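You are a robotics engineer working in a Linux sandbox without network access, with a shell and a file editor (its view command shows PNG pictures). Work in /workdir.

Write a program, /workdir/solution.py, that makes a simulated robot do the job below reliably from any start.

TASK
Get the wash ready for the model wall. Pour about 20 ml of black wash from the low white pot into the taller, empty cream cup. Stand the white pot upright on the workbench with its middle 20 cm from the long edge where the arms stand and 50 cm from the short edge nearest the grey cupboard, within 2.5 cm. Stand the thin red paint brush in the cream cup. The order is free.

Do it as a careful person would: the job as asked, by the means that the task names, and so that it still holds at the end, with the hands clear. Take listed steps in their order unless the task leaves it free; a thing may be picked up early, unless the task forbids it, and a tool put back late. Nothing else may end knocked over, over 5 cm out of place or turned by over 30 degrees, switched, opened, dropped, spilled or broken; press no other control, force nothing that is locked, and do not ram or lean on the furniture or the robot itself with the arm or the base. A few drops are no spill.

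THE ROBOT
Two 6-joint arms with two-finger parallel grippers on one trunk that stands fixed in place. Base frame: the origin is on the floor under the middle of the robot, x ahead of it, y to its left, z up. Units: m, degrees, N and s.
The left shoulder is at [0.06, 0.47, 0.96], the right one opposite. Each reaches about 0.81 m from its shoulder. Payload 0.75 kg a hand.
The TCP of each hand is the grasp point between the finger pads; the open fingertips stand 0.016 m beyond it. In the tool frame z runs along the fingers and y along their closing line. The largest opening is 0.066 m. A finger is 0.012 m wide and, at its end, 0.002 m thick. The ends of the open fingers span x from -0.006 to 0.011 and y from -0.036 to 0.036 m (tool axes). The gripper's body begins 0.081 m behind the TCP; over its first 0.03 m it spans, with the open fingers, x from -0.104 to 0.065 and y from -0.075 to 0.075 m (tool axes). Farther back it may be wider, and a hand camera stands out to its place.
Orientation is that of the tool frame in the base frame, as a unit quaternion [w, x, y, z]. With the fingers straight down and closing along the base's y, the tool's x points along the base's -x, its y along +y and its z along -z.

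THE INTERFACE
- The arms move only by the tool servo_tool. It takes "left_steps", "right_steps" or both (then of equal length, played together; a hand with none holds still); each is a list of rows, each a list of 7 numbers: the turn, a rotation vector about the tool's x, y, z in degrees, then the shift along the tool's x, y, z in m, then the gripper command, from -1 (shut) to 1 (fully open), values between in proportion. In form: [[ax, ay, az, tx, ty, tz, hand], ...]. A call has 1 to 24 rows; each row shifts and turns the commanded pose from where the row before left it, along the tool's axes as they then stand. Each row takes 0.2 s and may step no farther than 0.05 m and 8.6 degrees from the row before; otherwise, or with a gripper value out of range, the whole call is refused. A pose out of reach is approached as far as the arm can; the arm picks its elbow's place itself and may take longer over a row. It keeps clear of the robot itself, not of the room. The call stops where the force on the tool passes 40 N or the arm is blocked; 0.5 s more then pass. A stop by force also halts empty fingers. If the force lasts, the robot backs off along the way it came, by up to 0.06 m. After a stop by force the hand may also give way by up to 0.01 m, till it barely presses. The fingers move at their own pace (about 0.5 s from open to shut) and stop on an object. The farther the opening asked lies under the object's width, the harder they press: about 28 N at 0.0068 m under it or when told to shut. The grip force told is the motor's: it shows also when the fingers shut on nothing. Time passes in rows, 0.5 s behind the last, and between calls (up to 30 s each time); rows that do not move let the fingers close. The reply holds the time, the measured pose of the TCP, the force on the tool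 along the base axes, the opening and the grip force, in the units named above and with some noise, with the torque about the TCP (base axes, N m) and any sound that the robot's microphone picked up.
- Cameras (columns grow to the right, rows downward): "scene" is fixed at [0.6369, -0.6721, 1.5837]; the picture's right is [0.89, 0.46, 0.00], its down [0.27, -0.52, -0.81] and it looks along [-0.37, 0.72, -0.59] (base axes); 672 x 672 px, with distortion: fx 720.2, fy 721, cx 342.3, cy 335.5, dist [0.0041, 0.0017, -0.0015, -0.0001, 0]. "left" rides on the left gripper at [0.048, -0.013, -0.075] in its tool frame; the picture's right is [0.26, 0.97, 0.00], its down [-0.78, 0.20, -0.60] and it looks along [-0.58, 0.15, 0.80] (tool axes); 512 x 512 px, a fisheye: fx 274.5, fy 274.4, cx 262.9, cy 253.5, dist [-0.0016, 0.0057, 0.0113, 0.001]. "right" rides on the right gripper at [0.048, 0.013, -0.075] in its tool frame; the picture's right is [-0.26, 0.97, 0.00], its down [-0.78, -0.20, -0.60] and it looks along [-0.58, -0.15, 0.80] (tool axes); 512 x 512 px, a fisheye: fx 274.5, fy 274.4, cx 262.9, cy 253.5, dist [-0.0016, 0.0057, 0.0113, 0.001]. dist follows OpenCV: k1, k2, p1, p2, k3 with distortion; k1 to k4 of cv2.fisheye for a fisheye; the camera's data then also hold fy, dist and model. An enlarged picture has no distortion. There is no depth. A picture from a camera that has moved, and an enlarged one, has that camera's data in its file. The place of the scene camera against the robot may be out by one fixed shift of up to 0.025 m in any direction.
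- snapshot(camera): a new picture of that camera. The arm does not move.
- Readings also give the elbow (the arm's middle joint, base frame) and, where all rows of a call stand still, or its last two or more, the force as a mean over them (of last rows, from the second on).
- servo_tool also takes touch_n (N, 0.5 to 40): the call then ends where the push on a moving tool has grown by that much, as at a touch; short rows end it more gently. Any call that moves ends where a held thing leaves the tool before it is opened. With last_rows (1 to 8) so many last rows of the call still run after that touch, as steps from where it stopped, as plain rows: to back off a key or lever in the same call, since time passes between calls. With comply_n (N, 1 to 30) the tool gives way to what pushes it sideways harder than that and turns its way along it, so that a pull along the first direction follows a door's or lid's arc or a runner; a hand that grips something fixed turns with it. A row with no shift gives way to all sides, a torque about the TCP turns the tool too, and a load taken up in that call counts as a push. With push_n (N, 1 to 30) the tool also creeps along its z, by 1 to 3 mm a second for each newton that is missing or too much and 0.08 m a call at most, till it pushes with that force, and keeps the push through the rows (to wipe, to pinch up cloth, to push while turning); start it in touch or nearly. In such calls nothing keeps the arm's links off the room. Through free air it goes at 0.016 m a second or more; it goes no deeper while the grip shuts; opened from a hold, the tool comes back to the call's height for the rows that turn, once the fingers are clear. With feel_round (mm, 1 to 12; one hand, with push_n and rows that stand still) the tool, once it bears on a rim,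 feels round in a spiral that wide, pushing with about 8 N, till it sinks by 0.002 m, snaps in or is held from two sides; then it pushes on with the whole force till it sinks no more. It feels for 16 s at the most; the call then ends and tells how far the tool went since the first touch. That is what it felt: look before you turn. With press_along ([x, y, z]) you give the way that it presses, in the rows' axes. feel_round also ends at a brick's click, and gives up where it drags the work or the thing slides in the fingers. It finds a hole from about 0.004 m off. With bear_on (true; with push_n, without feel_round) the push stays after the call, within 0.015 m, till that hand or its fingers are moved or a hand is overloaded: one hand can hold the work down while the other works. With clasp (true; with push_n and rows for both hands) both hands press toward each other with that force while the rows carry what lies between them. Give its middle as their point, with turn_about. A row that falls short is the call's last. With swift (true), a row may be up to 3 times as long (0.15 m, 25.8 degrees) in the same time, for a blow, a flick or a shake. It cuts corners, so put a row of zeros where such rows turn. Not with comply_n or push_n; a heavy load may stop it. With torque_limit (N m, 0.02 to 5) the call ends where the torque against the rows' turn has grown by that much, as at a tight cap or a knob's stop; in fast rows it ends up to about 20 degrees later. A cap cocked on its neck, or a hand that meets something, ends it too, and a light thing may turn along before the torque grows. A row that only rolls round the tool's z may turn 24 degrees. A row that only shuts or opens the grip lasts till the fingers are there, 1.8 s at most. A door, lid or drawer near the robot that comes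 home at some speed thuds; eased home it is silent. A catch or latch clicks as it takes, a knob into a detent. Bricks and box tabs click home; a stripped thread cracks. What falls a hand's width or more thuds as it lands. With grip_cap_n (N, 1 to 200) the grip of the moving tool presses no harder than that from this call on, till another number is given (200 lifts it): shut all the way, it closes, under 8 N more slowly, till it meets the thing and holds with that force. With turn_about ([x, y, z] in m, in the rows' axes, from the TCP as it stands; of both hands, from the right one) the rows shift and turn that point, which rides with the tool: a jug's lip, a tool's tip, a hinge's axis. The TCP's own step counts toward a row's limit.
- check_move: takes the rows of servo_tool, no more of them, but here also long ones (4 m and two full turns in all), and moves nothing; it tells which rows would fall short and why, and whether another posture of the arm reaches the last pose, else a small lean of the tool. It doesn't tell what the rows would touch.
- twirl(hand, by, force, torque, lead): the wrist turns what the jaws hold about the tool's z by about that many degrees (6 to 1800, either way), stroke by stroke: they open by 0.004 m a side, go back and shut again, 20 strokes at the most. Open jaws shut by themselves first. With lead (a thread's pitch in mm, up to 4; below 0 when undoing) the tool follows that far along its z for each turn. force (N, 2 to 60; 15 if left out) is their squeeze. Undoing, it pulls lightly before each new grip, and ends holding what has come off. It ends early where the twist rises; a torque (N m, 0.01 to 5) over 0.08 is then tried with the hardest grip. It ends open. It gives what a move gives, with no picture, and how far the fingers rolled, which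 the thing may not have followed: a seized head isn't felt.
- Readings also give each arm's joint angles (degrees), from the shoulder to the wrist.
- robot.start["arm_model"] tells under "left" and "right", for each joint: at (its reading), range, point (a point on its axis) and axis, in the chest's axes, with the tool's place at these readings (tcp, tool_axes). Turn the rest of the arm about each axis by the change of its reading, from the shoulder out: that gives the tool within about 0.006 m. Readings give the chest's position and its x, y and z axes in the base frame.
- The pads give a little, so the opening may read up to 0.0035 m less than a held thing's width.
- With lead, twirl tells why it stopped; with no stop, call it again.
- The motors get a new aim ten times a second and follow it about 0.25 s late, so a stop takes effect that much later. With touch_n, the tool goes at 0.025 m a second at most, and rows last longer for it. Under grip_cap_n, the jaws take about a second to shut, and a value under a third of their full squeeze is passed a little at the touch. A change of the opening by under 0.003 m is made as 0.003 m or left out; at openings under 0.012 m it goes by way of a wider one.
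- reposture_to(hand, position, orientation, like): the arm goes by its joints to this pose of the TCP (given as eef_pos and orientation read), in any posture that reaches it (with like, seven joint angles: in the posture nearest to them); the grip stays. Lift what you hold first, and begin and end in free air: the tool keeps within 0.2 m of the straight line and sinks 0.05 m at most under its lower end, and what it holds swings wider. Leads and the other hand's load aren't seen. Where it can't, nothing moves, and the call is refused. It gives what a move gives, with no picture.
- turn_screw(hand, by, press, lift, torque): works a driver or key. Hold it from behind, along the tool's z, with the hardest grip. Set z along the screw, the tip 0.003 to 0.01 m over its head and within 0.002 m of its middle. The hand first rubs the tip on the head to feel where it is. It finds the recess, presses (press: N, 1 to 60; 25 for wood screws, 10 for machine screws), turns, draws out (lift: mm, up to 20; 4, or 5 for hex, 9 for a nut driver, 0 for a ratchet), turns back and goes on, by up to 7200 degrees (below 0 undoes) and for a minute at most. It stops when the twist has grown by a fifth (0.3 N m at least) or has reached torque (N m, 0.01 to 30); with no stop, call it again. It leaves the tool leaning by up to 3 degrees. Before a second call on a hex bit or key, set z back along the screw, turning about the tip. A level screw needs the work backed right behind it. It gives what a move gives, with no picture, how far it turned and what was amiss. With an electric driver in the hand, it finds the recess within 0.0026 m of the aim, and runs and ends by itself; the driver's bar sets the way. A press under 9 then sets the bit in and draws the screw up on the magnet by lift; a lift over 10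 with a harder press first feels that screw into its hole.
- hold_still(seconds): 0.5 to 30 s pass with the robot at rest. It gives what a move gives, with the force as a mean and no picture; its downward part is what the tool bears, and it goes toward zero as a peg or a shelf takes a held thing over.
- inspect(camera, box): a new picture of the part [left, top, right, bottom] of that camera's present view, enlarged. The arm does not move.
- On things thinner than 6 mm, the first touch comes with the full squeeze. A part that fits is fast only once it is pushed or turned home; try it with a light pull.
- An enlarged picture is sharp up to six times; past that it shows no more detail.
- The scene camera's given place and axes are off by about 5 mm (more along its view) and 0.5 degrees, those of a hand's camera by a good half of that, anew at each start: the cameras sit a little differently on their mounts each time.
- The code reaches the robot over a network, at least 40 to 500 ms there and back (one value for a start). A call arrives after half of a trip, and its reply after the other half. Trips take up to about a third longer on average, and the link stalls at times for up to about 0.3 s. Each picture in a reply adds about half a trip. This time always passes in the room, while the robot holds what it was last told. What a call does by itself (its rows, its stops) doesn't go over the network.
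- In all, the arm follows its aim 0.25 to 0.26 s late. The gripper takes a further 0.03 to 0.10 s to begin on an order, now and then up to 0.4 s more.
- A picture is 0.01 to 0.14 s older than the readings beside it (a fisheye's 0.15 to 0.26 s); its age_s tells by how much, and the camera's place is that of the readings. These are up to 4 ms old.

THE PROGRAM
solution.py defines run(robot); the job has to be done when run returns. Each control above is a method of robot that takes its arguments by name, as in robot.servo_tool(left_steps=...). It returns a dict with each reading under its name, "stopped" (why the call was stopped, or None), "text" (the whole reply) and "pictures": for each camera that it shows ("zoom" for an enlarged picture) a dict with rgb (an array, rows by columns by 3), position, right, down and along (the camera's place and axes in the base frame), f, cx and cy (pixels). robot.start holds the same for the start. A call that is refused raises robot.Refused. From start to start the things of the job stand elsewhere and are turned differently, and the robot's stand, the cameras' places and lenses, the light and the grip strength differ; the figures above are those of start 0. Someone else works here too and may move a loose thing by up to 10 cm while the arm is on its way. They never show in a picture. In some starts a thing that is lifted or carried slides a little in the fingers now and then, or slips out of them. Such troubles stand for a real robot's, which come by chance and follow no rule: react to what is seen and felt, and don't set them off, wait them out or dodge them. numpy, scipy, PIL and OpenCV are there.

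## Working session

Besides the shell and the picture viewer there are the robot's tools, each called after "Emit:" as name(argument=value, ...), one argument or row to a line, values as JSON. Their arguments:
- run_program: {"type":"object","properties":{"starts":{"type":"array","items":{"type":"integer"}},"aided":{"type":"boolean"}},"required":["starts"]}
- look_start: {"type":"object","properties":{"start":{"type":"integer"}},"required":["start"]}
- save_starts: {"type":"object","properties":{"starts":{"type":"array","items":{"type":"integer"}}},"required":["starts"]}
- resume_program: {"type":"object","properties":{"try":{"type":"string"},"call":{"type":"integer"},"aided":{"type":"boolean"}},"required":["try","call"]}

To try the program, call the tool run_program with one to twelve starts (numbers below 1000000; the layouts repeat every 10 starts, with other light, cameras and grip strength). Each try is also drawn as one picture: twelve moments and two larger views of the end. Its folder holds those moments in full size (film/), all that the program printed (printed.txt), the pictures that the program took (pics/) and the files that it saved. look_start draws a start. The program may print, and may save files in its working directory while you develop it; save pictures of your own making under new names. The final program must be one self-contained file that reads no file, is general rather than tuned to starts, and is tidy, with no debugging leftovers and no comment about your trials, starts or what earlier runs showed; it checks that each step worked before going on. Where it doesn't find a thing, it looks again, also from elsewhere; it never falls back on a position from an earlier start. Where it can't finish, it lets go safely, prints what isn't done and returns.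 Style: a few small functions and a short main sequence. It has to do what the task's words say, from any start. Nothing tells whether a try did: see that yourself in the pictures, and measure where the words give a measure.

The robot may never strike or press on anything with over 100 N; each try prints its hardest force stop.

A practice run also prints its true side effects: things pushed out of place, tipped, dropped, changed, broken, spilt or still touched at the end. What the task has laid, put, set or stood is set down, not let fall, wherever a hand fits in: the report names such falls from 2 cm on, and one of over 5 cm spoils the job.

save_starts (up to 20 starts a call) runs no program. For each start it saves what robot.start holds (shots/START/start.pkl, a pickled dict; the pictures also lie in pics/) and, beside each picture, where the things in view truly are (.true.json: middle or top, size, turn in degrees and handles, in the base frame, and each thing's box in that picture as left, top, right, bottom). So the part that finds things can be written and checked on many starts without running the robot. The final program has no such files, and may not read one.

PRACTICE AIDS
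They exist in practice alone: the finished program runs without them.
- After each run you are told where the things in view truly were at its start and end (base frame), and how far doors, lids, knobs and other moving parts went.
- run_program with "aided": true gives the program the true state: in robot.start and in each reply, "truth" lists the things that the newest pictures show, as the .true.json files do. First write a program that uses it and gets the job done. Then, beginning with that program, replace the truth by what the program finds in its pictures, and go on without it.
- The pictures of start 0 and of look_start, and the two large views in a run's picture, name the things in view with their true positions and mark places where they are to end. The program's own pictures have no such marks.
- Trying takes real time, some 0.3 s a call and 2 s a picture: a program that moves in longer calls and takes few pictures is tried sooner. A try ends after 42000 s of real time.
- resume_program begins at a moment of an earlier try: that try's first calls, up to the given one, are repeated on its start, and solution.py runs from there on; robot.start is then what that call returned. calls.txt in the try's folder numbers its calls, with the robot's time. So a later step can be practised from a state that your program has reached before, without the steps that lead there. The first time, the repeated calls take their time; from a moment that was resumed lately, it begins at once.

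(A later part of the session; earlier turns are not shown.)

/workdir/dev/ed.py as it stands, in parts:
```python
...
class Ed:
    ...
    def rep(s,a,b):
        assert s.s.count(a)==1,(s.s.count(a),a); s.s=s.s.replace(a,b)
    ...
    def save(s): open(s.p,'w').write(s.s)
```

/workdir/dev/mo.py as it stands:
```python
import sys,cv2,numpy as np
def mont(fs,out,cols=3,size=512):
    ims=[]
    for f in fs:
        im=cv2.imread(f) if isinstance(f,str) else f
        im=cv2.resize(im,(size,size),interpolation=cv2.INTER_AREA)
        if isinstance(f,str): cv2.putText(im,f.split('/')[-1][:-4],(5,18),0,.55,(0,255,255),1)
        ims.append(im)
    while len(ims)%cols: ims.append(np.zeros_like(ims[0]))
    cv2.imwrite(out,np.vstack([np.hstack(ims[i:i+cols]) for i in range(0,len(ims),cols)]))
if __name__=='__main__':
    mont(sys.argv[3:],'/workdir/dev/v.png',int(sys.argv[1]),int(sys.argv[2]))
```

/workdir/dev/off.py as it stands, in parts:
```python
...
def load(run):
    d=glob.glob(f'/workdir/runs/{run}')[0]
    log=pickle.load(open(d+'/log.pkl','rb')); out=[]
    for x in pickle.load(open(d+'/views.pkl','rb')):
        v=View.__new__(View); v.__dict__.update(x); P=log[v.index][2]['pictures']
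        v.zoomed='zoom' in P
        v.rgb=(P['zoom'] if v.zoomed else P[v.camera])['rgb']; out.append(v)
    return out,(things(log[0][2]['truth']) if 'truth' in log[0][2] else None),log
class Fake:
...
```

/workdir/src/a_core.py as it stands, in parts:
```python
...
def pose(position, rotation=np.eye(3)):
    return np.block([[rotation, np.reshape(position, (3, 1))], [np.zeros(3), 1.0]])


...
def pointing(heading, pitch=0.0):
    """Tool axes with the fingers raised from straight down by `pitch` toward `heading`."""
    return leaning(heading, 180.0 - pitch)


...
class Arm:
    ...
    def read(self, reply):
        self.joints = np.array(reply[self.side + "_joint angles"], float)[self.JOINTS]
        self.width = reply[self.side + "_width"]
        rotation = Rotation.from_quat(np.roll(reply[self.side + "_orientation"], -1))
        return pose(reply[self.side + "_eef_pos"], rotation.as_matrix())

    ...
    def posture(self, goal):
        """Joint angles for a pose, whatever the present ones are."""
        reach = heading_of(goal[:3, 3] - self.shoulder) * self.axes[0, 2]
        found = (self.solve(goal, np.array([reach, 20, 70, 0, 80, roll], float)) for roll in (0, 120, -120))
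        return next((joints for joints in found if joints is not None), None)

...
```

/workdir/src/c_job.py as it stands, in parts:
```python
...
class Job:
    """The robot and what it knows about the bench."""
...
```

```bash
cd /workdir && cat src/c_job.py
```

```text
# ---------------------------------------------------------------- looking and planning

WANTED_ML, OPEN, SEEN = 20.0, 0.066, 0.7
# Where the hands look over the bench from: x, y, z, heading and pitch.
SURVEY = {"right": [(0.42, -0.22, 1.08, 0, 0), (0.42, -0.22, 1.06, 90, 0), (0.52, -0.14, 1.06, 20, 30),
                    (0.44, -0.08, 1.08, 45, 20), (0.36, -0.16, 1.07, -90, 0)],
          "left": [(0.40, 0.80, 1.15, 0, 10), (0.40, 0.70, 1.15, 0, 0), (0.40, 0.60, 1.15, 0, 0),
                   (0.42, 0.48, 1.14, 0, 0), (0.42, 0.35, 1.12, 0, 0), (0.42, 0.22, 1.10, 0, 0),
                   (0.42, 0.08, 1.08, -30, 15), (0.56, 0.10, 1.06, -35, 35), (0.58, 0.26, 1.08, -10, 20),
                   (0.56, 0.38, 1.11, 0, 20), (0.50, 0.30, 1.08, -90, 0), (0.46, 0.18, 1.06, -110, 0),
                   (0.46, 0.20, 1.06, 90, 0), (0.50, 0.34, 1.10, 90, 0)]}


def hand_shape():
    """Points that fill the open fingers, the gripper's body and the wrist, in tool axes."""
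    points = np.mgrid[-0.104:0.07:0.012, -0.072:0.08:0.012, -0.225:0.02:0.012].reshape(3, -1).T
    x, y, depth = np.abs(points - [0.002, 0.0, 0.016]).T
    fingers = (x < 0.011 + 0.25 * depth) & (y < 0.04 + 0.4 * depth)
    return points[np.select([depth < 0.09, depth < 0.13], [fingers, depth > 0], np.hypot(x, y) < 0.05)]


HAND = hand_shape()


class Job:
    """The robot and what it knows about the bench."""

    def __init__(self, robot):
        self.robot, self.left, self.right = robot, Arm(robot, "left"), Arm(robot, "right")
        self.eyes = Eyes(robot, self.left, self.right)
        self.places, self.spot, self.clutter = {}, None, None
        self.filled = 0.0  # millilitres in the pot before pouring
        self.pot_hold = None  # the tool's pose in the pot's frame, while the pot is held
        self.brush_pick = None  # the arm that holds the brush, and its pose when it picked it up


def park(arm):
    arm.rise(1.02)
    arm.swing(pose([0.28, 0.85 * arm.shoulder[1], 1.14], pointing(-65 * np.sign(arm.shoulder[1]), 50)))


def tour(job, arm):
    """Views of the bench from all of an arm's survey places."""
    for *place, heading, pitch in SURVEY[arm.side]:
        arm.swing(pose(place, pointing(heading, pitch)))
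        yield job.eyes.look(arm.side)
    park(arm)


def survey(job):
    """Learn the reading errors, and find the pot, the cup, the pot's spot and what else stands about."""
    views = [job.eyes.learn(job.eyes.look("scene"))]
    views += [job.eyes.learn(view) for arm in (job.right, job.left) for view in tour(job, arm)]
    job.spot, job.clutter = find_spot(views), find_clutter(views)
    for vessel in (POT, CUP):
        job.places[vessel] = vessel.find(views, (0.55, 0.12), 0.32)[0][:3, 3]
        job.clutter = job.clutter[np.linalg.norm((job.clutter - job.places[vessel])[:, :2], axis=1) > vessel.rim + 0.014]


def look_at(job, arm, point, distance, swerve=0.0):
    """A view of a point from obliquely above, past the fingertips."""
    heading = heading_of(point - arm.shoulder) + swerve
    goals = [pose(point, pointing(heading, pitch)) @ pose([-0.035, 0, 0.075 - distance]) for pitch in (33, 45, 60)]
    arm.swing(min(goals, key=lambda goal: arm.strain([goal])))
    return job.eyes.look(arm.side)


def inspect(job, vessel, arm):
    """Find a vessel afresh from close above, and tell the millilitres in it."""
    for distance, swerve in ((0.18, 0), (0.26, 0), (0.18, 0), (0.3, -40), (0.18, -25), (0.3, 40), (0.18, 25)):
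        expected = job.places[vessel]
        view = look_at(job, arm, expected + vessel.height * UP, distance, swerve)
        frame, share = vessel.find([view], expected, distance - 0.08)
        if share > SEEN:
            job.places[vessel] = frame[:3, 3]
            if np.linalg.norm(frame[:3, 3] - expected) < 0.02:
                close = job.eyes.zoom(view, placed(frame, vessel.shape))
                return vessel.content(close, vessel.fit([close], frame, (0.005, 0.005, 0.005, 0, 0, 0))[0])
    raise Trouble(f"the {vessel.name} is not seen standing upright")


def choose(arm, options, obstacles, shape=HAND):
    """Merit and key of the option (key, cost, poses) that is in easy reach and keeps clearest of the obstacles."""
    tree = cKDTree(obstacles)

    def merit(cost, goals):
        room = tree.query(np.vstack([placed(goal, shape) for goal in goals]), distance_upper_bound=0.03)[0]
        return min(room.min(), 0.03) - 0.002 * np.sqrt(np.sum(room < 0.006)) - cost

    best = -np.inf, None
    for value, key, goals in sorted(((merit(cost, goals), key, goals) for key, cost, goals in options), reverse=True):
        if value > best[0]:
            best = max(best, (value - 0.001 * arm.strain(goals), key), key=lambda option: option[0])
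    return best


# ---------------------------------------------------------------- handling the pot

CARRY = 0.115 * UP
OVERTILT = 4.4  # degrees; the wash has to stand over the lip before it runs


def pot_grip(pitch):
    """The tool's pose in the pot's frame, across the pot just under its rim."""
    return pose([0.002, 0.0, POT.height - 0.010], pointing(0, pitch))


def standing(place, heading, back=0.0, up=0.0):
    return pose(place - back * toward(heading) + up * UP, leaning(heading, 0))


def pouring(cup, heading, tilt):
    """The tilted pot's frame with its lip over the cup's middle and its foot just above the cup's rim."""
    axes = leaning(heading, tilt)
    foot, lip = axes @ [POT.foot, 0, 0], axes @ [POT.rim, 0, POT.height]
    return pose(cup + 0.002 * toward(heading) - lip * [1, 1, 0] + (CUP.height + 0.006 - foot[2]) * UP, axes)


def plan_pot(job, tilts):
    """The pitch of the grip, and the headings for taking the pot, for setting it down and for pouring."""
    arm, pot, cup = job.left, job.places[POT], job.places[CUP]

    def best(pitch, place, swerves, frames, obstacles, load):
        middle = heading_of(place - arm.shoulder) + np.mean(swerves)
        headings = middle - np.mean(swerves) + np.arange(swerves[0], swerves[1] + 1, 10)
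        options = [(heading, 1.5e-4 * abs(heading - middle), [frame @ pot_grip(pitch) for frame in frames(heading)])
                   for heading in headings]
        return choose(arm, options, obstacles, np.vstack([HAND, placed(np.linalg.inv(pot_grip(pitch)), load)]))

    def visit(pitch, place):
        def frames(heading):
            return [standing(place, heading, *offset) for offset in ((0.04, 0.115), (0.033, 0.04), (0.033, 0), (-0.005, 0))]
        return best(pitch, place, (-80, 80), frames, np.vstack([job.clutter, cup + CUP.shape]), POT.shape[:0])

    def tip(pitch):
        def frames(heading):
            return [standing(cup + CARRY, heading, 0.04)] + [pouring(cup, heading, tilt) for tilt in tilts]
        return best(pitch, cup, (-120, -20), frames, job.clutter, POT.shape)

    plans = {pitch: np.array([visit(pitch, pot), visit(pitch, job.spot), tip(pitch)], float) for pitch in range(10, 60, 10)}
    pitch = max(plans, key=lambda pitch: plans[pitch][:, 0].min() + plans[pitch][:, 0].mean() - 3e-4 * abs(pitch - 30))
    if not np.isfinite(plans[pitch]).all():
        raise Trouble("the pot, its spot or the cup is out of reach")
    return pitch, *plans[pitch][:, 1]


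def track_pot(job):
    """See how the pot now sits in the fingers."""
    arm = job.left
    if not 0.05 < arm.width < 0.064:
        job.places[POT], job.pot_hold = np.r_[arm.tool[:2, 3], BENCH_Z], None
        raise Trouble("the pot is not in the fingers")
    view, expected = job.eyes.look(arm.side), arm.tool @ np.linalg.inv(job.pot_hold)
    fits = [POT.fit([view], expected, (0.004, 0.004, 0.004, 0.1, 0.1, 0), (reach, reach / 2, 0.002, 0.002))
            for reach in (0.003, 0.01)]
    frame, share = max(fits, key=lambda fit: fit[1])
    if share > SEEN:
        axes = Rotation.align_vectors([frame[:3, 2], arm.tool[:3, 1]], [UP, [0, 1, 0]], [1e4, 1])[0].as_matrix()
        job.pot_hold = np.linalg.inv(pose(frame[:3, 3], axes)) @ arm.tool


def take_pot(job, pitch, heading):
    """Come down beside the pot, slide the open fingers round it, and lift it."""
    arm, grip = job.left, pot_grip(pitch)
    arm.swing(standing(job.places[POT] + CARRY, heading, 0.045) @ grip)
    for back, up in ((0.033, 0.07), (0.033, 0.035), (0.033, 0.0), (0.02, 0.0)):
        arm.move(standing(job.places[POT], heading, back, up) @ grip, speed=0.3, exact=True)
        frame, share = POT.find([job.eyes.look(arm.side)], job.places[POT], 0.0)
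        if share < SEEN or np.linalg.norm(frame[:3, 3] - job.places[POT]) > 0.012:
            raise Trouble("the pot is not where it was")
        job.places[POT] = frame[:3, 3]
    arm.move(standing(job.places[POT], heading) @ grip, speed=0.1)
    arm.set_jaws(0.0)
    job.pot_hold = np.linalg.inv(standing(job.places[POT], heading)) @ arm.tool
    for lift, back in ((0.02 * UP, 0.0), (CARRY, 0.045)):
        track_pot(job)
        arm.move(standing(job.places[POT] + lift, heading, back) @ job.pot_hold, speed=0.3)


def cup_stays(job):
    """Whether the scene camera or the free hand still sees the cup at its place."""
    for camera in ("scene", "right"):
        view, frame = job.eyes.look(camera), pose(job.places[CUP])
        if view.sees(job.places[CUP]):
            close = job.eyes.zoom(view, placed(frame, CUP.shape))
            if CUP.fit([close], frame, (0.005, 0.005, 0.005, 0, 0, 0), (0.01, 0.005, 0.003, 0.003))[1] > 0.6:
                return True
    return False


def pour(job, heading, first, last):
    """Line the pot up just short of the tilt at which it starts to pour, then tip it and back in one go."""
    arm, cup, ready = job.left, job.places[CUP], first - 5
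    track_pot(job)
    arm.move(standing(cup + CARRY, heading, 0.04) @ job.pot_hold, speed=0.4)
    track_pot(job)
    arm.move(*(pouring(cup + 0.006 * UP, heading, tilt) @ job.pot_hold for tilt in np.linspace(10, ready - 3, 3)),
             speed=0.3, exact=True)
    if not cup_stays(job):
        raise Trouble("the cup is not where it was")
    track_pot(job)
    arm.move(pouring(cup, heading, ready) @ job.pot_hold, speed=0.3, exact=True)
    tilts = np.r_[np.linspace(ready, last, 11)[1:], [last] * 7, np.linspace(last, ready, 4)[1:]]
    arm.move(*(pouring(cup, heading, tilt) @ job.pot_hold for tilt in tilts), speed=3.0)
    job.robot.hold_still(seconds=2.0)


def set_pot_down(job, place, heading):
    arm = job.left
    now = arm.tool @ np.linalg.inv(job.pot_hold)
    arm.move(standing(np.r_[now[:2, 3], BENCH_Z] + CARRY, heading_of(now[:3, 0])) @ job.pot_hold, speed=0.4)
    for lift, speed in ((CARRY, 0.4), (0.045 * UP, 0.3), (0.016 * UP, 0.2)):
        track_pot(job)
        arm.move(standing(place + lift, heading) @ job.pot_hold, speed=speed, exact=True)
    if not arm.touch_down(0.016):
        raise Trouble("the pot did not meet the bench")
    arm.set_jaws(OPEN)
    job.places[POT], job.pot_hold = place, None
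    arm.move(shifted(arm.tool, 0.012 * UP - 0.02 * toward(heading)), speed=0.15)
    arm.rise(1.0)


def pour_wash(job):
    """Pour, with the pot ending on its spot, and measure both vessels; top the cup up if it is clearly short."""
    for pours_left in (2, 1, 0):
        in_cup, in_pot = inspect(job, CUP, job.left), inspect(job, POT, job.left)
        job.filled = max(job.filled, in_pot)
        kept = job.filled - WANTED_ML
        if kept < 0 or in_pot < kept + 3.0 or not pours_left:
            break
        first, last = POT.tilt_for(in_pot), POT.tilt_for(kept) + OVERTILT
        pitch, take_heading, set_heading, pour_heading = plan_pot(job, (10, first, last + 4))
        take_pot(job, pitch, take_heading)
        pour(job, pour_heading, first, last)
        set_pot_down(job, job.spot, set_heading)
    if abs(in_pot - kept) > 4.0 or abs(in_cup - WANTED_ML) > 6.0:
        raise Trouble(f"the pot has lost {job.filled - in_pot:.0f} ml and the cup holds {in_cup:.0f} ml")


def stand_pot(job):
    for _ in range(3):
        inspect(job, POT, job.left)
        if np.linalg.norm(job.places[POT] - job.spot) < 0.012:
            return
        pitch, take_heading, set_heading, _ = plan_pot(job, ())
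        take_pot(job, pitch, take_heading)
        set_pot_down(job, job.spot, set_heading)
    raise Trouble("the pot is off its spot")


# ---------------------------------------------------------------- handling the brush

BRUSH_GRIP = pose([-0.011, 0.0, 0.112], leaning(0, 90))  # the tool's pose in the brush's frame: tip, and z to the handle


def seek_brush(job):
    grid = plane_grid((0.6, 0.0), 0.5, 0.001, BRUSH_Z)
    views = chain([job.eyes.look("scene")], tour(job, job.right), tour(job, job.left))
    brush = next(filter(None, (find_brush(view, grid) for view in views)), None)
    if brush is None:
        raise Trouble("the red brush is not seen")
    return brush


def over_brush(brush, up):
    return pose(brush.tip + up * UP, leaning(heading_of(brush.along), 90)) @ BRUSH_GRIP


def take_brush(job, arm, brush):
    """Pinch the handle from above, with the fingertips on the bench, and lift it."""
    arm.swing(over_brush(brush, 0.14))
    arm.set_jaws(0.044)
    for up in (0.08, 0.04, 0.02):
        arm.move(over_brush(brush, up), speed=0.4, exact=True)
        seen = find_brush(job.eyes.look(arm.side), plane_grid(arm.tool[:2, 3], 0.13, 0.001, BRUSH_Z))
        if seen is None or np.linalg.norm(seen.tip - brush.tip) > 0.01 + up / 4:
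            raise Trouble("the brush is not where it was")
        brush = seen
    arm.set_jaws(0.024)
    arm.move(over_brush(brush, 0.015), speed=0.2, exact=True)
    if not arm.touch_down(0.017):
        raise Trouble("the fingers did not meet the bench")
    arm.set_jaws(0.0)
    job.brush_pick = arm, arm.tool
    arm.move(over_brush(brush, 0.02), speed=0.2)
    check_brush_held(job, arm)
    arm.rise(1.08)
    check_brush_held(job, arm)


def check_brush_held(job, arm):
    if not 0.002 < arm.width < 0.012:
        job.brush_pick = None
        raise Trouble("the brush is not in the fingers")


def track_brush(job, arm, watcher):
    """The cup's place as the holding arm reckons it, and the tool's pose in the brush's frame, seen from the side."""
    check_brush_held(job, arm)
    tool, across = arm.tool, arm.tool[:3, 1]
    between_fingers = placed(tool, plane_grid((0, 0), 0.13, 0.001, 0.0)[..., [0, 2, 1]])
    for distance, swerve in ((0.27, 0), (0.33, 0), (0.33, 20), (0.33, -20)):
        view = look_at(job, watcher, job.places[CUP] + 0.08 * UP, distance, swerve)
        brush, (cup, share) = find_brush(view, between_fingers, -tool[:3, 0]), CUP.find([view], job.places[CUP], 0.11)
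        if brush is not None and share > SEEN:
            job.places[CUP] = cup[:3, 3]
            farther = BRUSH_HANDLE / brush.handle - 1  # the handle's known length tells its distance
            offset = farther * across * (across @ (brush.tip - view.position))
            tip = brush.tip + farther * (brush.tip + BRUSH_HEAD * brush.along - view.position)
            frame = pose(tip - offset, np.c_[np.cross(across, brush.along), across, brush.along])
            return job.places[CUP] - offset, np.linalg.inv(frame) @ tool
    raise Trouble("the held brush and the cup are not seen together")


def dipping(cup, hold, heading, forward, side):
    """Tool poses that bring the bristles over the cup, dip them, lean the brush toward the rim, and draw back."""
    upright, leant = (Rotation.from_euler("ZYX", [heading, forward, lean], degrees=True).as_matrix() for lean in (0, side))
    frames = [pose(cup + up * UP - 0.03 * upright[:, 2] * [1, 1, 0], upright) for up in (0.125, 0.08, 0.03)]
    release = pose(cup + 0.008 * UP - 0.03 * leant[:, 2] * [1, 1, 0], leant) @ hold
    clear = release @ pose([0, 0, -0.04])
    return [frame @ hold for frame in frames] + [release, clear, shifted(clear, 0.1 * UP)]


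def plan_brush(job, arm):
    cup, reach = job.places[CUP], heading_of(job.places[CUP] - arm.shoulder)
    keys = [(reach + swerve, forward, side) for swerve, forward, side in product(range(-40, 41, 10), (0, 8, 16), (-30, 30))]
    options = [(key, 2e-4 * abs(key[0] - reach), dipping(cup, BRUSH_GRIP, *key)) for key in keys]
    key = choose(arm, options, np.vstack([job.clutter, cup + CUP.shape, job.places[POT] + POT.shape]))[1]
    if key is None:
        raise Trouble(f"the {arm.side} arm can't bring the brush to the cup")
    return key


def stand_brush(job):
    """One hand stands the brush in the cup, bristles down, while the other watches."""
    brush = seek_brush(job)
    arm, watcher = sorted((job.right, job.left), key=lambda arm: arm.strain([over_brush(brush, up) for up in (0.14, -0.01)]))
    plan_brush(job, arm)
    take_brush(job, arm, brush)
    inspect(job, CUP, watcher)
    way = plan_brush(job, arm)
    look_at(job, watcher, job.places[CUP] + 0.08 * UP, 0.27)
    arm.swing(dipping(job.places[CUP], BRUSH_GRIP, *way)[0])
    for stage in (1, 2):
        goals = dipping(*track_brush(job, arm, watcher), *way)
        arm.move(goals[stage], speed=0.3, exact=True)
    release, clear, above = goals[3:]
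    arm.move(release, speed=0.25)
    arm.set_jaws(0.014)
    job.brush_pick = None
    arm.set_jaws(0.05)
    arm.move(clear, above, speed=0.3)
    park(arm)
    if not any(brush_stands(job.eyes.look(camera), job.places[CUP]) for camera in (watcher.side, "scene")):
        raise Trouble("the brush is not seen standing in the cup")


# ---------------------------------------------------------------- main sequence

def let_go(job):
    """Put down whatever is held and bring both hands clear."""
    if job.pot_hold is not None:
        set_pot_down(job, job.spot, heading_of(job.spot - job.left.shoulder))
    if job.brush_pick is not None:
        arm, pick = job.brush_pick
        arm.rise(1.1)
        arm.swing(shifted(pick, 0.16 * UP))
        arm.move(shifted(pick, 0.016 * UP), speed=0.4, exact=True)
        arm.touch_down(0.016)
        arm.set_jaws(0.024)
        job.brush_pick = None
    for arm in (job.left, job.right):
        park(arm)
        arm.set_jaws(OPEN)


def attempt(job, step, tries=4):
    """Run a step until it has worked; False if it never did."""
    for again in range(tries):
        try:
            if again:
                let_go(job)
            step(job)
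            return True
        except (Trouble, job.robot.Refused) as trouble:
            print(f"{step.__name__}: {trouble}")
    return False


def run(robot):
    job = Job(robot)
    steps = {"pouring 20 ml of wash into the cup": pour_wash, "standing the pot on its spot": stand_pot,
             "standing the brush in the cup": stand_brush}
    surveyed = attempt(job, survey, 2)
    for words, step in steps.items():
        if not (surveyed and attempt(job, step)):
            print(f"Not done: {words}.")
        attempt(job, let_go)
```

```bash
cd /workdir && cat dev/trace.py dev/build.sh dev/t30.py dev/off.py dev/ed.py
```

```text
# ---- development harness (not part of the solution)
import pickle, time as _time, traceback
_OUT = open("notes.txt", "w")
def note(*a):
    with np.printoptions(suppress=True, precision=4, linewidth=200):
        print(*a, file=_OUT, flush=True)
class _Rec:
    def __init__(s, robot):
        s.r, s.start, s.Refused, s.log, s.clock = robot, robot.start, robot.Refused, [("start", {}, robot.start)], 0
    def __getattr__(s, name):
        def call(**kw):
            r = getattr(s.r, name)(**kw); s.log.append((name, kw, r))
            s.clock = r.get("clock", s.clock)
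            if r.get("stopped"): note("STOP", len(s.log) - 1, r["stopped"])
            extra = [k for k in r if k not in s.start and "allow a turn" not in k and "mean force" not in k and "stopped in" not in k and name == "servo_tool"]
            if extra: note("EXTRA", len(s.log) - 1, {k: r[k] for k in extra})
            return r
        return call
_follow = Arm.follow
def _f(self, path, **o):
    ok = _follow(self, path, **o)
    m = gap(self.true_chain(path[-1])[0], self.tool)
    note(" mv", len(self.robot.log) - 1, self.side, self.robot.clock, self.tool[:3, 3].round(3), "err", (m[:3] * 1000).round(1), np.degrees(m[3:]).round(1), "q", self.joints.round(0), "dq", (self.joints - path[-1]).round(1), "w", self.width)
    return ok
Arm.follow = _f
_VIEWS = []
_view = Eyes.view
def _v(self, data, camera):
    v = _view(self, data, camera); v.index = len(self.robot.log) - 1
    v.tool = self.arms[camera].tool if camera in self.arms else None
    _VIEWS.append(v)
    return v
Eyes.view = _v
_run = run
def run(robot):
    rec = _Rec(robot)
    try:
        _run(rec)
    except Exception:
        note(traceback.format_exc()); raise
    finally:
        pickle.dump(rec.log, open("log.pkl", "wb"))
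        pickle.dump([{k: x for k, x in v.__dict__.items() if k not in ("rgb", "rates")} for v in _VIEWS], open("views.pkl", "wb"))
def _wrap(name, show):
    f = globals()[name]
    def g(*a, **k):
        t = _time.process_time(); note(">", name)
        try: r = f(*a, **k)
        except Trouble as e: note("TROUBLE", name, e); raise
        note("<", name, "%.1fs" % (_time.process_time() - t), show(r, *a)); return r
    g.__name__ = name; globals()[name] = g
def _pot(job):
    f = job.left.tool @ np.linalg.inv(job.pot_hold)
    return job.pot_hold[:3, 3] * 1000, Rotation.from_matrix(job.pot_hold[:3, :3] @ pointing(0).T).as_rotvec(degrees=True).round(1), "tilt", round(np.degrees(np.arccos(f[2, 2])), 1)
_SUM = []
_wrap("find_spot", lambda r, *a: r); _wrap("find_clutter", lambda r, *a: (np.save("clutter.npy", r), len(r)))
_wrap("survey", lambda r, job: (list(job.places.values()), job.eyes.errors))
_wrap("inspect", lambda r, job, v, a: (v.name, r, job.places[v], print(v.name[-3:], round(r, 1), end="; ")))
_wrap("plan_pot", lambda r, job, t: (np.array(r), np.array(t))); _wrap("choose", lambda r, *a: r)
_wrap("track_pot", lambda r, job: _pot(job)); _wrap("cup_stays", lambda r, *a: r)
_wrap("find_brush", lambda r, *a: r); _wrap("track_brush", lambda r, *a: gap(BRUSH_GRIP, r)); _wrap("brush_stands", lambda r, *a: r)
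_fit = Vessel.fit
def _ft(self, views, *a, **k):
    r = _fit(self, views, *a, **k)
    if r[1] > .55 or len(a) > 1: note("   fit", self.name, views[0].index, r[0][:3, 3], round(r[1], 2))
    return r
Vessel.fit = _ft

_JOB = []
_ji = Job.__init__
Job.__init__ = lambda s, r: (_ji(s, r), _JOB.append(s))[0]
_mv = Arm.move
def _m(self, *g, **k):
    if k.get("speed") == 3.0 and _JOB:
        job = _JOB[0]; f = self.tool @ np.linalg.inv(job.pot_hold)
        z = job.eyes.zoom(job.eyes.look("left"), placed(f, POT.shape)); z.pot = f
        note("READY", z.index, _pot(job))
    return _mv(self, *g, **k)
Arm.move = _m
#!/bin/sh
cd /workdir; if [ "$1" = final ]; then cat src/*.py > solution.py; else cat src/*.py $1 dev/trace.py > solution.py; fi; python3 -m pyflakes solution.py 2>/dev/null; wc -l solution.py
exec(open('dev/off.py').read())
FINE=np.mgrid[-0.104:0.066:0.004, -0.076:0.08:0.004, -0.115:0.018:0.004].reshape(3, -1).T
x, y, depth = np.abs(FINE - [0.002, 0.0, 0.016]).T
FINE=FINE[np.where(depth<.097,(x < 0.009 + 0.25 * depth) & (y < 0.036 + 0.4 * depth),True)]
def clear(T,goals):
    P=np.vstack([placed(g,FINE) for g in goals]); out=[]
    for n,t in T.items():
        if 'centre' not in t or n in('wash pot','red paint brush'): continue
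        L=(P-t['centre'])@leaning(t.get('yaw',0),0); q=np.abs(L)-np.array(t['size'])/2
        if abs(t['size'][0]-t['size'][1])<.004: q=np.c_[np.hypot(L[:,0],L[:,1])-t['size'][0]/2,q[:,2]]
        out.append((round(1000*(np.linalg.norm(q.clip(0),axis=1)+q.max(1).clip(None,0)).min()),n[:11]))
    return min(out)
for s in map(int,sys.argv[1:]):
    V,T,log=load(f'021_start{s}'); job=Job(Fake(log))
    for n,k,r in log[:50]: T.update(things(r['truth']))
    if s==40:
        for arm in (job.left,job.right): print([int(arm.posture(pose(p[:3],pointing(*p[3:])))[2]) for p in SURVEY[arm.side]])
    job.clutter=np.load(f'runs/021_start{s}/clutter.npy'); job.spot=np.array(T['workbench']['top'])+[-.2,.34,0]
    for vessel,n in ((POT,'wash pot'), (CUP,'mixing cup')):
        job.places[vessel] = np.r_[T[n]['centre'][:2],BENCH_Z]
        job.clutter = job.clutter[np.linalg.norm((job.clutter - job.places[vessel])[:, :2], axis=1) > vessel.rim + 0.014]
    t=time.time(); p=plan_pot(job,(10,39,63)); t=time.time()-t; g=pot_grip(p[0])
    G=lambda pl,h:[standing(pl,h,*o)@g for o in((.045,.115),(.033,.03),(.033,0),(.016,0),(0,0))]
    print(s,np.round(p),'%.0fs'%t,clear(T,G(job.places[POT],p[1])),'strain %.0f'%job.left.strain(G(job.places[POT],p[1])),clear(T,G(job.spot,p[2])),clear(T,[pouring(job.places[CUP],p[3],a)@g for a in(10,30,60)]),end=' ')
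    job.places[POT]=job.spot
    for arm in (job.right,job.left):
        b=plan_brush(job,arm); D=dipping(job.places[CUP],BRUSH_GRIP,*b); print(np.round(b),clear(T,D),'%.0f'%arm.strain(D),end=' ')
    print()
import pickle,glob,os,sys,numpy as np,cv2
np.set_printoptions(suppress=True,precision=4,linewidth=200)
for _f in sorted(glob.glob('/workdir/src/*.py')): exec(compile(open(_f).read(),_f,'exec'))
sys.path.insert(0,'/workdir/dev')
from mo import mont
def things(T):
    return {t['name']:t for t in (T if isinstance(T,list) else T['things'])}
def load(run):
    d=glob.glob(f'/workdir/runs/{run}')[0]
    log=pickle.load(open(d+'/log.pkl','rb')); out=[]
    for x in pickle.load(open(d+'/views.pkl','rb')):
        v=View.__new__(View); v.__dict__.update(x); P=log[v.index][2]['pictures']
        v.zoomed='zoom' in P
        v.rgb=(P['zoom'] if v.zoomed else P[v.camera])['rgb']; out.append(v)
    return out,(things(log[0][2]['truth']) if 'truth' in log[0][2] else None),log
class Fake:
    class Refused(Exception): pass
    def __init__(s,log): s.log=log; s.i=0; s.start=log[0][2]
    def __getattr__(s,n):
        def c(**k):
            s.i+=1; assert s.log[s.i][0]==n,(s.i,n,s.log[s.i][0]); return s.log[s.i][2]
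        return c
def show(ims,cols=4,size=400): mont([np.ascontiguousarray(i[...,::-1]).astype(np.uint8) if i.ndim==3 else cv2.cvtColor(i,cv2.COLOR_GRAY2BGR) for i in ims],'/workdir/dev/v.png',cols,size)
def over(v,ves,frame,extra=None,size=400,pad=.7):
    px=v.project(placed(frame,ves.shape)); m=(px.max(0)+px.min(0))/2; h=np.ptp(px,axis=0).max()*pad; k=size/2/h
    im=cv2.warpAffine(v.rgb,np.array([[k,0,(h-m[0])*k],[0,k,(h-m[1])*k]]),(size,size),flags=cv2.INTER_CUBIC)
    f=lambda p:((p-m+h)*k)
    for p in np.vstack([cv2.convexHull(f(px).astype(np.float32))[:,0],f(px[-72:])]): cv2.circle(im,tuple((p*4).astype(int).tolist()),4,(255,0,0),-1,16,2)
    if extra is not None:
        for p in f(v.project(extra)): cv2.circle(im,tuple((p*4).astype(int).tolist()),4,(0,255,0),-1,16,2)
    return im
import re
class Ed:
    def __init__(s,p): s.p='/workdir/src/'+p; s.s=open(s.p).read()
    def rep(s,a,b):
        assert s.s.count(a)==1,(s.s.count(a),a); s.s=s.s.replace(a,b)
    def func(s,name,new):
        m=re.search(r'^def %s\(.*?(?=^\n\n|\Z)'%name,s.s,re.S|re.M); s.s=s.s[:m.start()]+new.lstrip('\n')+s.s[m.end():]
    def meth(s,name,new):
        ms=list(re.finditer(r'^    def %s\(.*?(?=^\n    (?:def |@)|^\n\n|\Z)'%name,s.s,re.S|re.M)); assert len(ms)==1,name
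        m=ms[0]; s.s=s.s[:m.start()]+new.lstrip('\n')+s.s[m.end()+(not new):]
    def save(s): open(s.p,'w').write(s.s)
```

```bash
cd /workdir && sed -i "s/if 'centre' not in t or n in/if 'centre' not in t or 'size' not in t or n in/" dev/t30.py && sed -i 's/_wrap("track_brush", lambda r, \*a: gap(BRUSH_GRIP, r))/_wrap("track_brush", lambda r, *a: (r[0], gap(BRUSH_GRIP, r[1])))/' dev/trace.py && export OMP_NUM_THREADS=1 && (python3 dev/t30.py 40 41 42 43 44 > /tmp/a.txt 2>&1 & python3 dev/t30.py 45 46 47 48 49 > /tmp/b.txt 2>&1; wait; cat /tmp/a.txt /tmp/b.txt)
```

```text
[34, 53, 67, 71, 71, 58, 48, 49, 43, 58, 50, 46, 51, 50]
[64, 68, 63, 52, 68]
40 [  30.   52.   -4. -157.] 1s (15, 'craft mat') strain 0 (2, 'black paint') (26, 'mixing cup') [75.  0. 30.] (7, 'long palett') 0 [ 3. 16. 30.] (28, 'mixing cup') 0 
41 [  20.    9.    6. -107.] 2s (37, 'small model') strain 0 (24, 'black paint') (27, 'mixing cup') [ 52.   0. -30.] (13, 'craft mat') 0 [ 3.  8. 30.] (22, 'craft mat') 0 
42 [  20.    2.  -24. -108.] 2s (32, 'small model') strain 0 (6, 'small model') (27, 'mixing cup') [ 49.   0. -30.] (9, 'craft mat') 0 [-78.  16. -30.] (13, 'black paint') 0 
43 [  40.  -11.  -22. -116.] 3s (16, 'sanding blo') strain 0 (-3, 'mixing cup') (26, 'mixing cup') [76.  8. 30.] (20, 'long palett') 0 [-6. 16. 30.] (28, 'mixing cup') 0 
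44 [  30.  -24.  -72. -112.] 3s (30, 'sanding blo') strain 0 (9, 'small model') (26, 'mixing cup') [73.  8. 30.] (20, 'long palett') 0 [-12.  16.  30.] (26, 'black paint') 0 
45 [  20.   45.   14. -122.] 1s (18, 'small model') strain 0 (31, 'mixing cup') (27, 'mixing cup') [73.  8. 30.] (10, 'model wall') 0 [-32.   8.  30.] (29, 'mixing cup') 0 
46 [  30.  -21.   -9. -110.] 3s (7, 'sanding blo') strain 1 (4, 'black paint') (26, 'mixing cup') [ 52.   0. -30.] (21, 'craft mat') 0 [-20.   8.  30.] (29, 'mixing cup') 0 
47 [  30.  -14.  -22. -117.] 3s (39, 'sanding blo') strain 2 (4, 'small model') (26, 'mixing cup') [ 51.   8. -30.] (22, 'craft mat') 0 [-37.  16.  30.] (28, 'mixing cup') 0 
48 [  30.    3.   -9. -146.] 2s (29, 'small model') strain 0 (4, 'black paint') (17, 'black paint') [ 53.   0. -30.] (28, 'mixing cup') 5 [ 4. 16. 30.] (28, 'mixing cup') 0 
49 [  30.  -30.  -13. -115.] 3s (17, 'small model') strain 0 (8, 'black paint') (26, 'mixing cup') [ 51.   8. -30.] (29, 'mixing cup') 0 [-5. 16. 30.] (28, 'mixing cup') 0 
```

View /workdir/runs/021_start43/film.png

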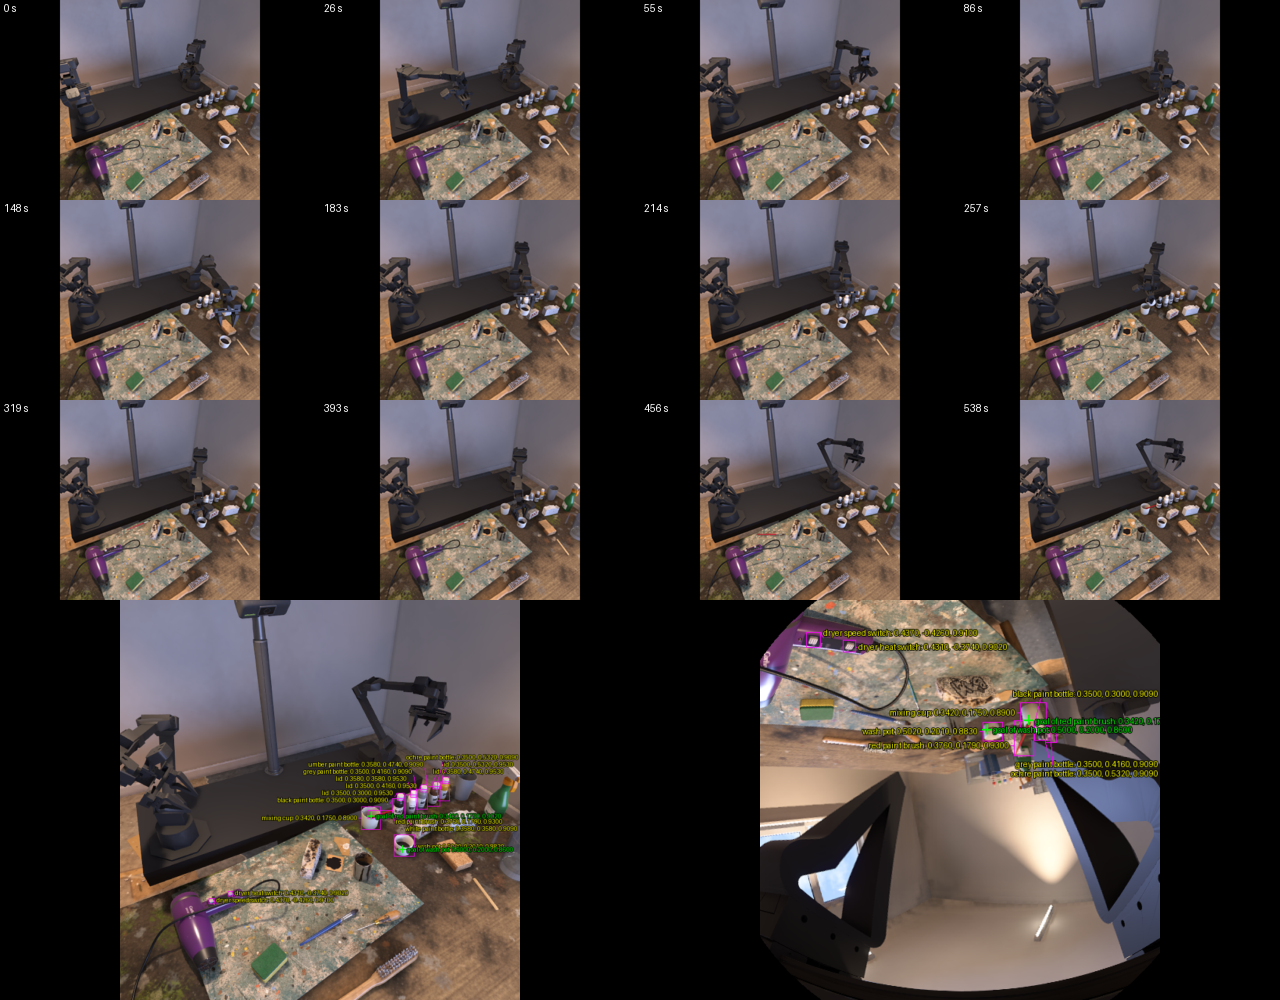

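```bash
cd /workdir && grep -h "< plan_pot" runs/021_start4*/notes.txt; cat > dev/t31.py <<'E'
exec(open('dev/off.py').read())
V,T,log=load('021_start40'); job=Job(Fake(log))
for p in [(0.40, 0.80, 1.15, 0, 10),(0.36,0.78,1.14,0,10),(0.38,0.78,1.13,30,15),(0.38,0.79,1.14,45,20),(0.37,0.78,1.13,20,10),(0.56,0.26,1.08,-10,25),(0.44,0.19,1.06,-110,0)]:
    print(p, job.left.posture(pose(p[:3],pointing(*p[3:]))).round())
for n,t in T.items(): print(n,{k:v for k,v in t.items() if k in('centre','size','top')})
E
python3 dev/t31.py
```

```text
< plan_pot 1.1s (array([  30.    ,  -17.4863,  -13.9346, -107.2708]), array([10.    , 40.3944, 58.5682]))
< plan_pot 0.8s (array([  30.    ,  -13.9154,  -13.9346, -107.2222]), array([10.    , 52.4588, 60.4759]))
< plan_pot 1.5s (array([  30.    ,   -1.028 ,  -14.3161, -107.1938]), array([10.    , 41.4407, 60.1566]))
< plan_pot 1.6s (array([  30.    ,    1.8337,  -24.4608, -107.3527]), array([10.    , 38.2132, 55.426 ]))
< plan_pot 1.7s (array([  30.    ,    1.8343,  -24.4608, -107.3435]), array([10.    , 38.2132, 55.426 ]))
< plan_pot 1.5s (array([  30.    ,    1.8654,  -24.4608, -107.3572]), array([10.    , 38.341 , 55.6029]))
< plan_pot 1.3s (array([  30.    ,    1.8497,  -24.4608, -107.3574]), array([10.    , 38.341 , 55.6029]))
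< plan_pot 1.9s (array([  30.    ,    1.8461,  -24.4608, -107.3574]), array([], dtype=float64))
< plan_pot 1.6s (array([  30.    ,    1.8204,  -24.4608, -107.3574]), array([], dtype=float64))
< plan_pot 1.3s (array([  30.    ,    1.8442,  -24.4608, -107.3574]), array([], dtype=float64))
< plan_pot 1.0s (array([  30.    ,    1.8511,  -24.4608, -107.3574]), array([], dtype=float64))
< plan_pot 3.2s (array([  40.    ,  -21.7667,  -21.5461, -116.2303]), array([10.    , 38.9798, 56.5017]))
< plan_pot 1.2s (array([  20.    ,   -1.0077,    8.4539, -116.2264]), array([10.    , 39.1076, 56.6843]))
< plan_pot 1.1s (array([  20.    ,   -1.501 ,    8.4539, -116.2112]), array([10.    , 49.2538, 58.5568]))
< plan_pot 2.3s (array([  40.    ,   -4.1636,  -21.5947, -111.6561]), array([10.    , 39.4919, 57.2384]))
< plan_pot 2.3s (array([  40.    ,   -4.1779,  -21.5947, -111.6854]), array([10.    , 39.3637, 57.0527]))
< plan_pot 2.2s (array([  40.    ,   -4.1752,  -21.5947, -111.6795]), array([10.    , 39.4919, 57.2384]))
< plan_pot 1.7s (array([  40.    ,   -4.1658,  -21.5947, -111.6741]), array([10.    , 39.3637, 57.0527]))
< plan_pot 2.7s (array([  40.    ,   -4.1727,  -21.5947, -111.6741]), array([], dtype=float64))
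< plan_pot 1.9s (array([  40.    ,   -4.1741,  -21.5947, -111.6741]), array([], dtype=float64))
< plan_pot 1.9s (array([  40.    ,   -4.1524,  -21.5947, -111.6741]), array([], dtype=float64))
< plan_pot 2.2s (array([  40.    ,   -4.1711,  -21.5947, -111.6741]), array([], dtype=float64))
< plan_pot 0.6s (array([  20.    ,  -34.7944,   13.7837, -122.1309]), array([10.    , 39.4919, 57.2384]))
< plan_pot 1.1s (array([  20.    ,    3.8738,   13.7837, -122.1109]), array([10.    , 49.9041, 58.6811]))
< plan_pot 2.6s (array([  40.    ,  -20.9594,  -19.3052, -110.2102]), array([10.    , 40.3944, 58.5682]))
< plan_pot 1.7s (array([  40.    ,   -4.1297,  -21.3797, -116.3557]), array([10.    , 39.3637, 57.0527]))
< plan_pot 2.1s (array([  40.    ,   -4.1348,  -21.3797, -116.3222]), array([10.    , 39.3637, 57.0527]))
< plan_pot 2.3s (array([  40.    ,   -4.1212,  -21.3797, -116.3179]), array([10.    , 39.3637, 57.0527]))
< plan_pot 1.9s (array([  40.    ,   -4.0993,  -21.3797, -116.3568]), array([10.    , 39.3637, 57.0527]))
< plan_pot 2.1s (array([  40.    ,   -4.118 ,  -21.3797, -116.3568]), array([], dtype=float64))
< plan_pot 1.6s (array([  40.    ,  -13.9498,  -21.3797, -116.3568]), array([], dtype=float64))
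< plan_pot 1.2s (array([  30.    ,  -26.8923,   -8.9945, -155.9361]), array([10.    , 40.5242, 58.7626]))
< plan_pot 1.8s (array([  40.    ,   -0.0872,  -23.1063, -115.1871]), array([10.    , 42.7784, 62.2571]))
< plan_pot 1.7s (array([  20.    ,    6.942 ,    6.8937, -115.2374]), array([10.    , 57.8221, 87.0627]))
(0.4, 0.8, 1.15, 0, 10) [-47.  26.  35.   8. 112. -44.]
(0.36, 0.78, 1.14, 0, 10) [-49.  13.  58.   8. 102. -47.]
(0.38, 0.78, 1.13, 30, 15) [-46.   9.  66.   4.  90. -15.]
(0.38, 0.79, 1.14, 45, 20) [-45.   7.  68.   0.  85.  -0.]
(0.37, 0.78, 1.13, 20, 10) [-47.  12.  62.   5.  98. -26.]
(0.56, 0.26, 1.08, -10, 25) [25. 21. 61. -7. 74. 16.]
(0.44, 0.19, 1.06, -110, 0) [ 36.  24.  57.  -0. 100. -74.]
wash pot {'centre': [0.532, 0.222, 0.883], 'size': [0.064, 0.062, 0.045]}
mixing cup {'centre': [0.386, 0.222, 0.89], 'size': [0.068, 0.066, 0.06]}
workbench {'top': [0.75, -0.09, 0.86], 'size': [1.64, 0.76]}
red paint brush {'centre': [0.359, -0.132, 0.867], 'size': [0.18, 0.009, 0.009]}
lid {'centre': [0.408, 0.524, 0.953], 'size': [0.024, 0.024, 0.016]}
black paint bottle {'centre': [0.4, 0.35, 0.909], 'size': [0.036, 0.036, 0.098]}
white paint bottle {'centre': [0.408, 0.408, 0.909], 'size': [0.036, 0.036, 0.098]}
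grey paint bottle {'centre': [0.4, 0.466, 0.909], 'size': [0.036, 0.036, 0.098]}
dryer speed switch {'centre': [0.487, -0.376, 0.91]}
small model wall {'centre': [0.52, 0.38, 0.889], 'size': [0.096, 0.032, 0.058]}
umber paint bottle {'centre': [0.408, 0.524, 0.909], 'size': [0.036, 0.036, 0.098]}
dryer heat switch {'centre': [0.481, -0.324, 0.902]}
hair dryer {'centre': [0.537, -0.369, 0.9], 'size': [0.208, 0.204, 0.077]}
```

```bash
cd /workdir && python3 - <<'E'
exec(open('/workdir/dev/ed.py').read()); e=Ed('c_job.py')
e.rep("(0.40, 0.80, 1.15, 0, 10)","(0.38, 0.79, 1.14, 25, 15)")
e.rep("(0.58, 0.26, 1.08, -10, 20)","(0.57, 0.26, 1.08, -10, 25)")
e.rep("(0.46, 0.18, 1.06, -110, 0)","(0.45, 0.19, 1.06, -110, 0)")
e.save()
E
dev/build.sh
```

```text
1065 solution.py
```

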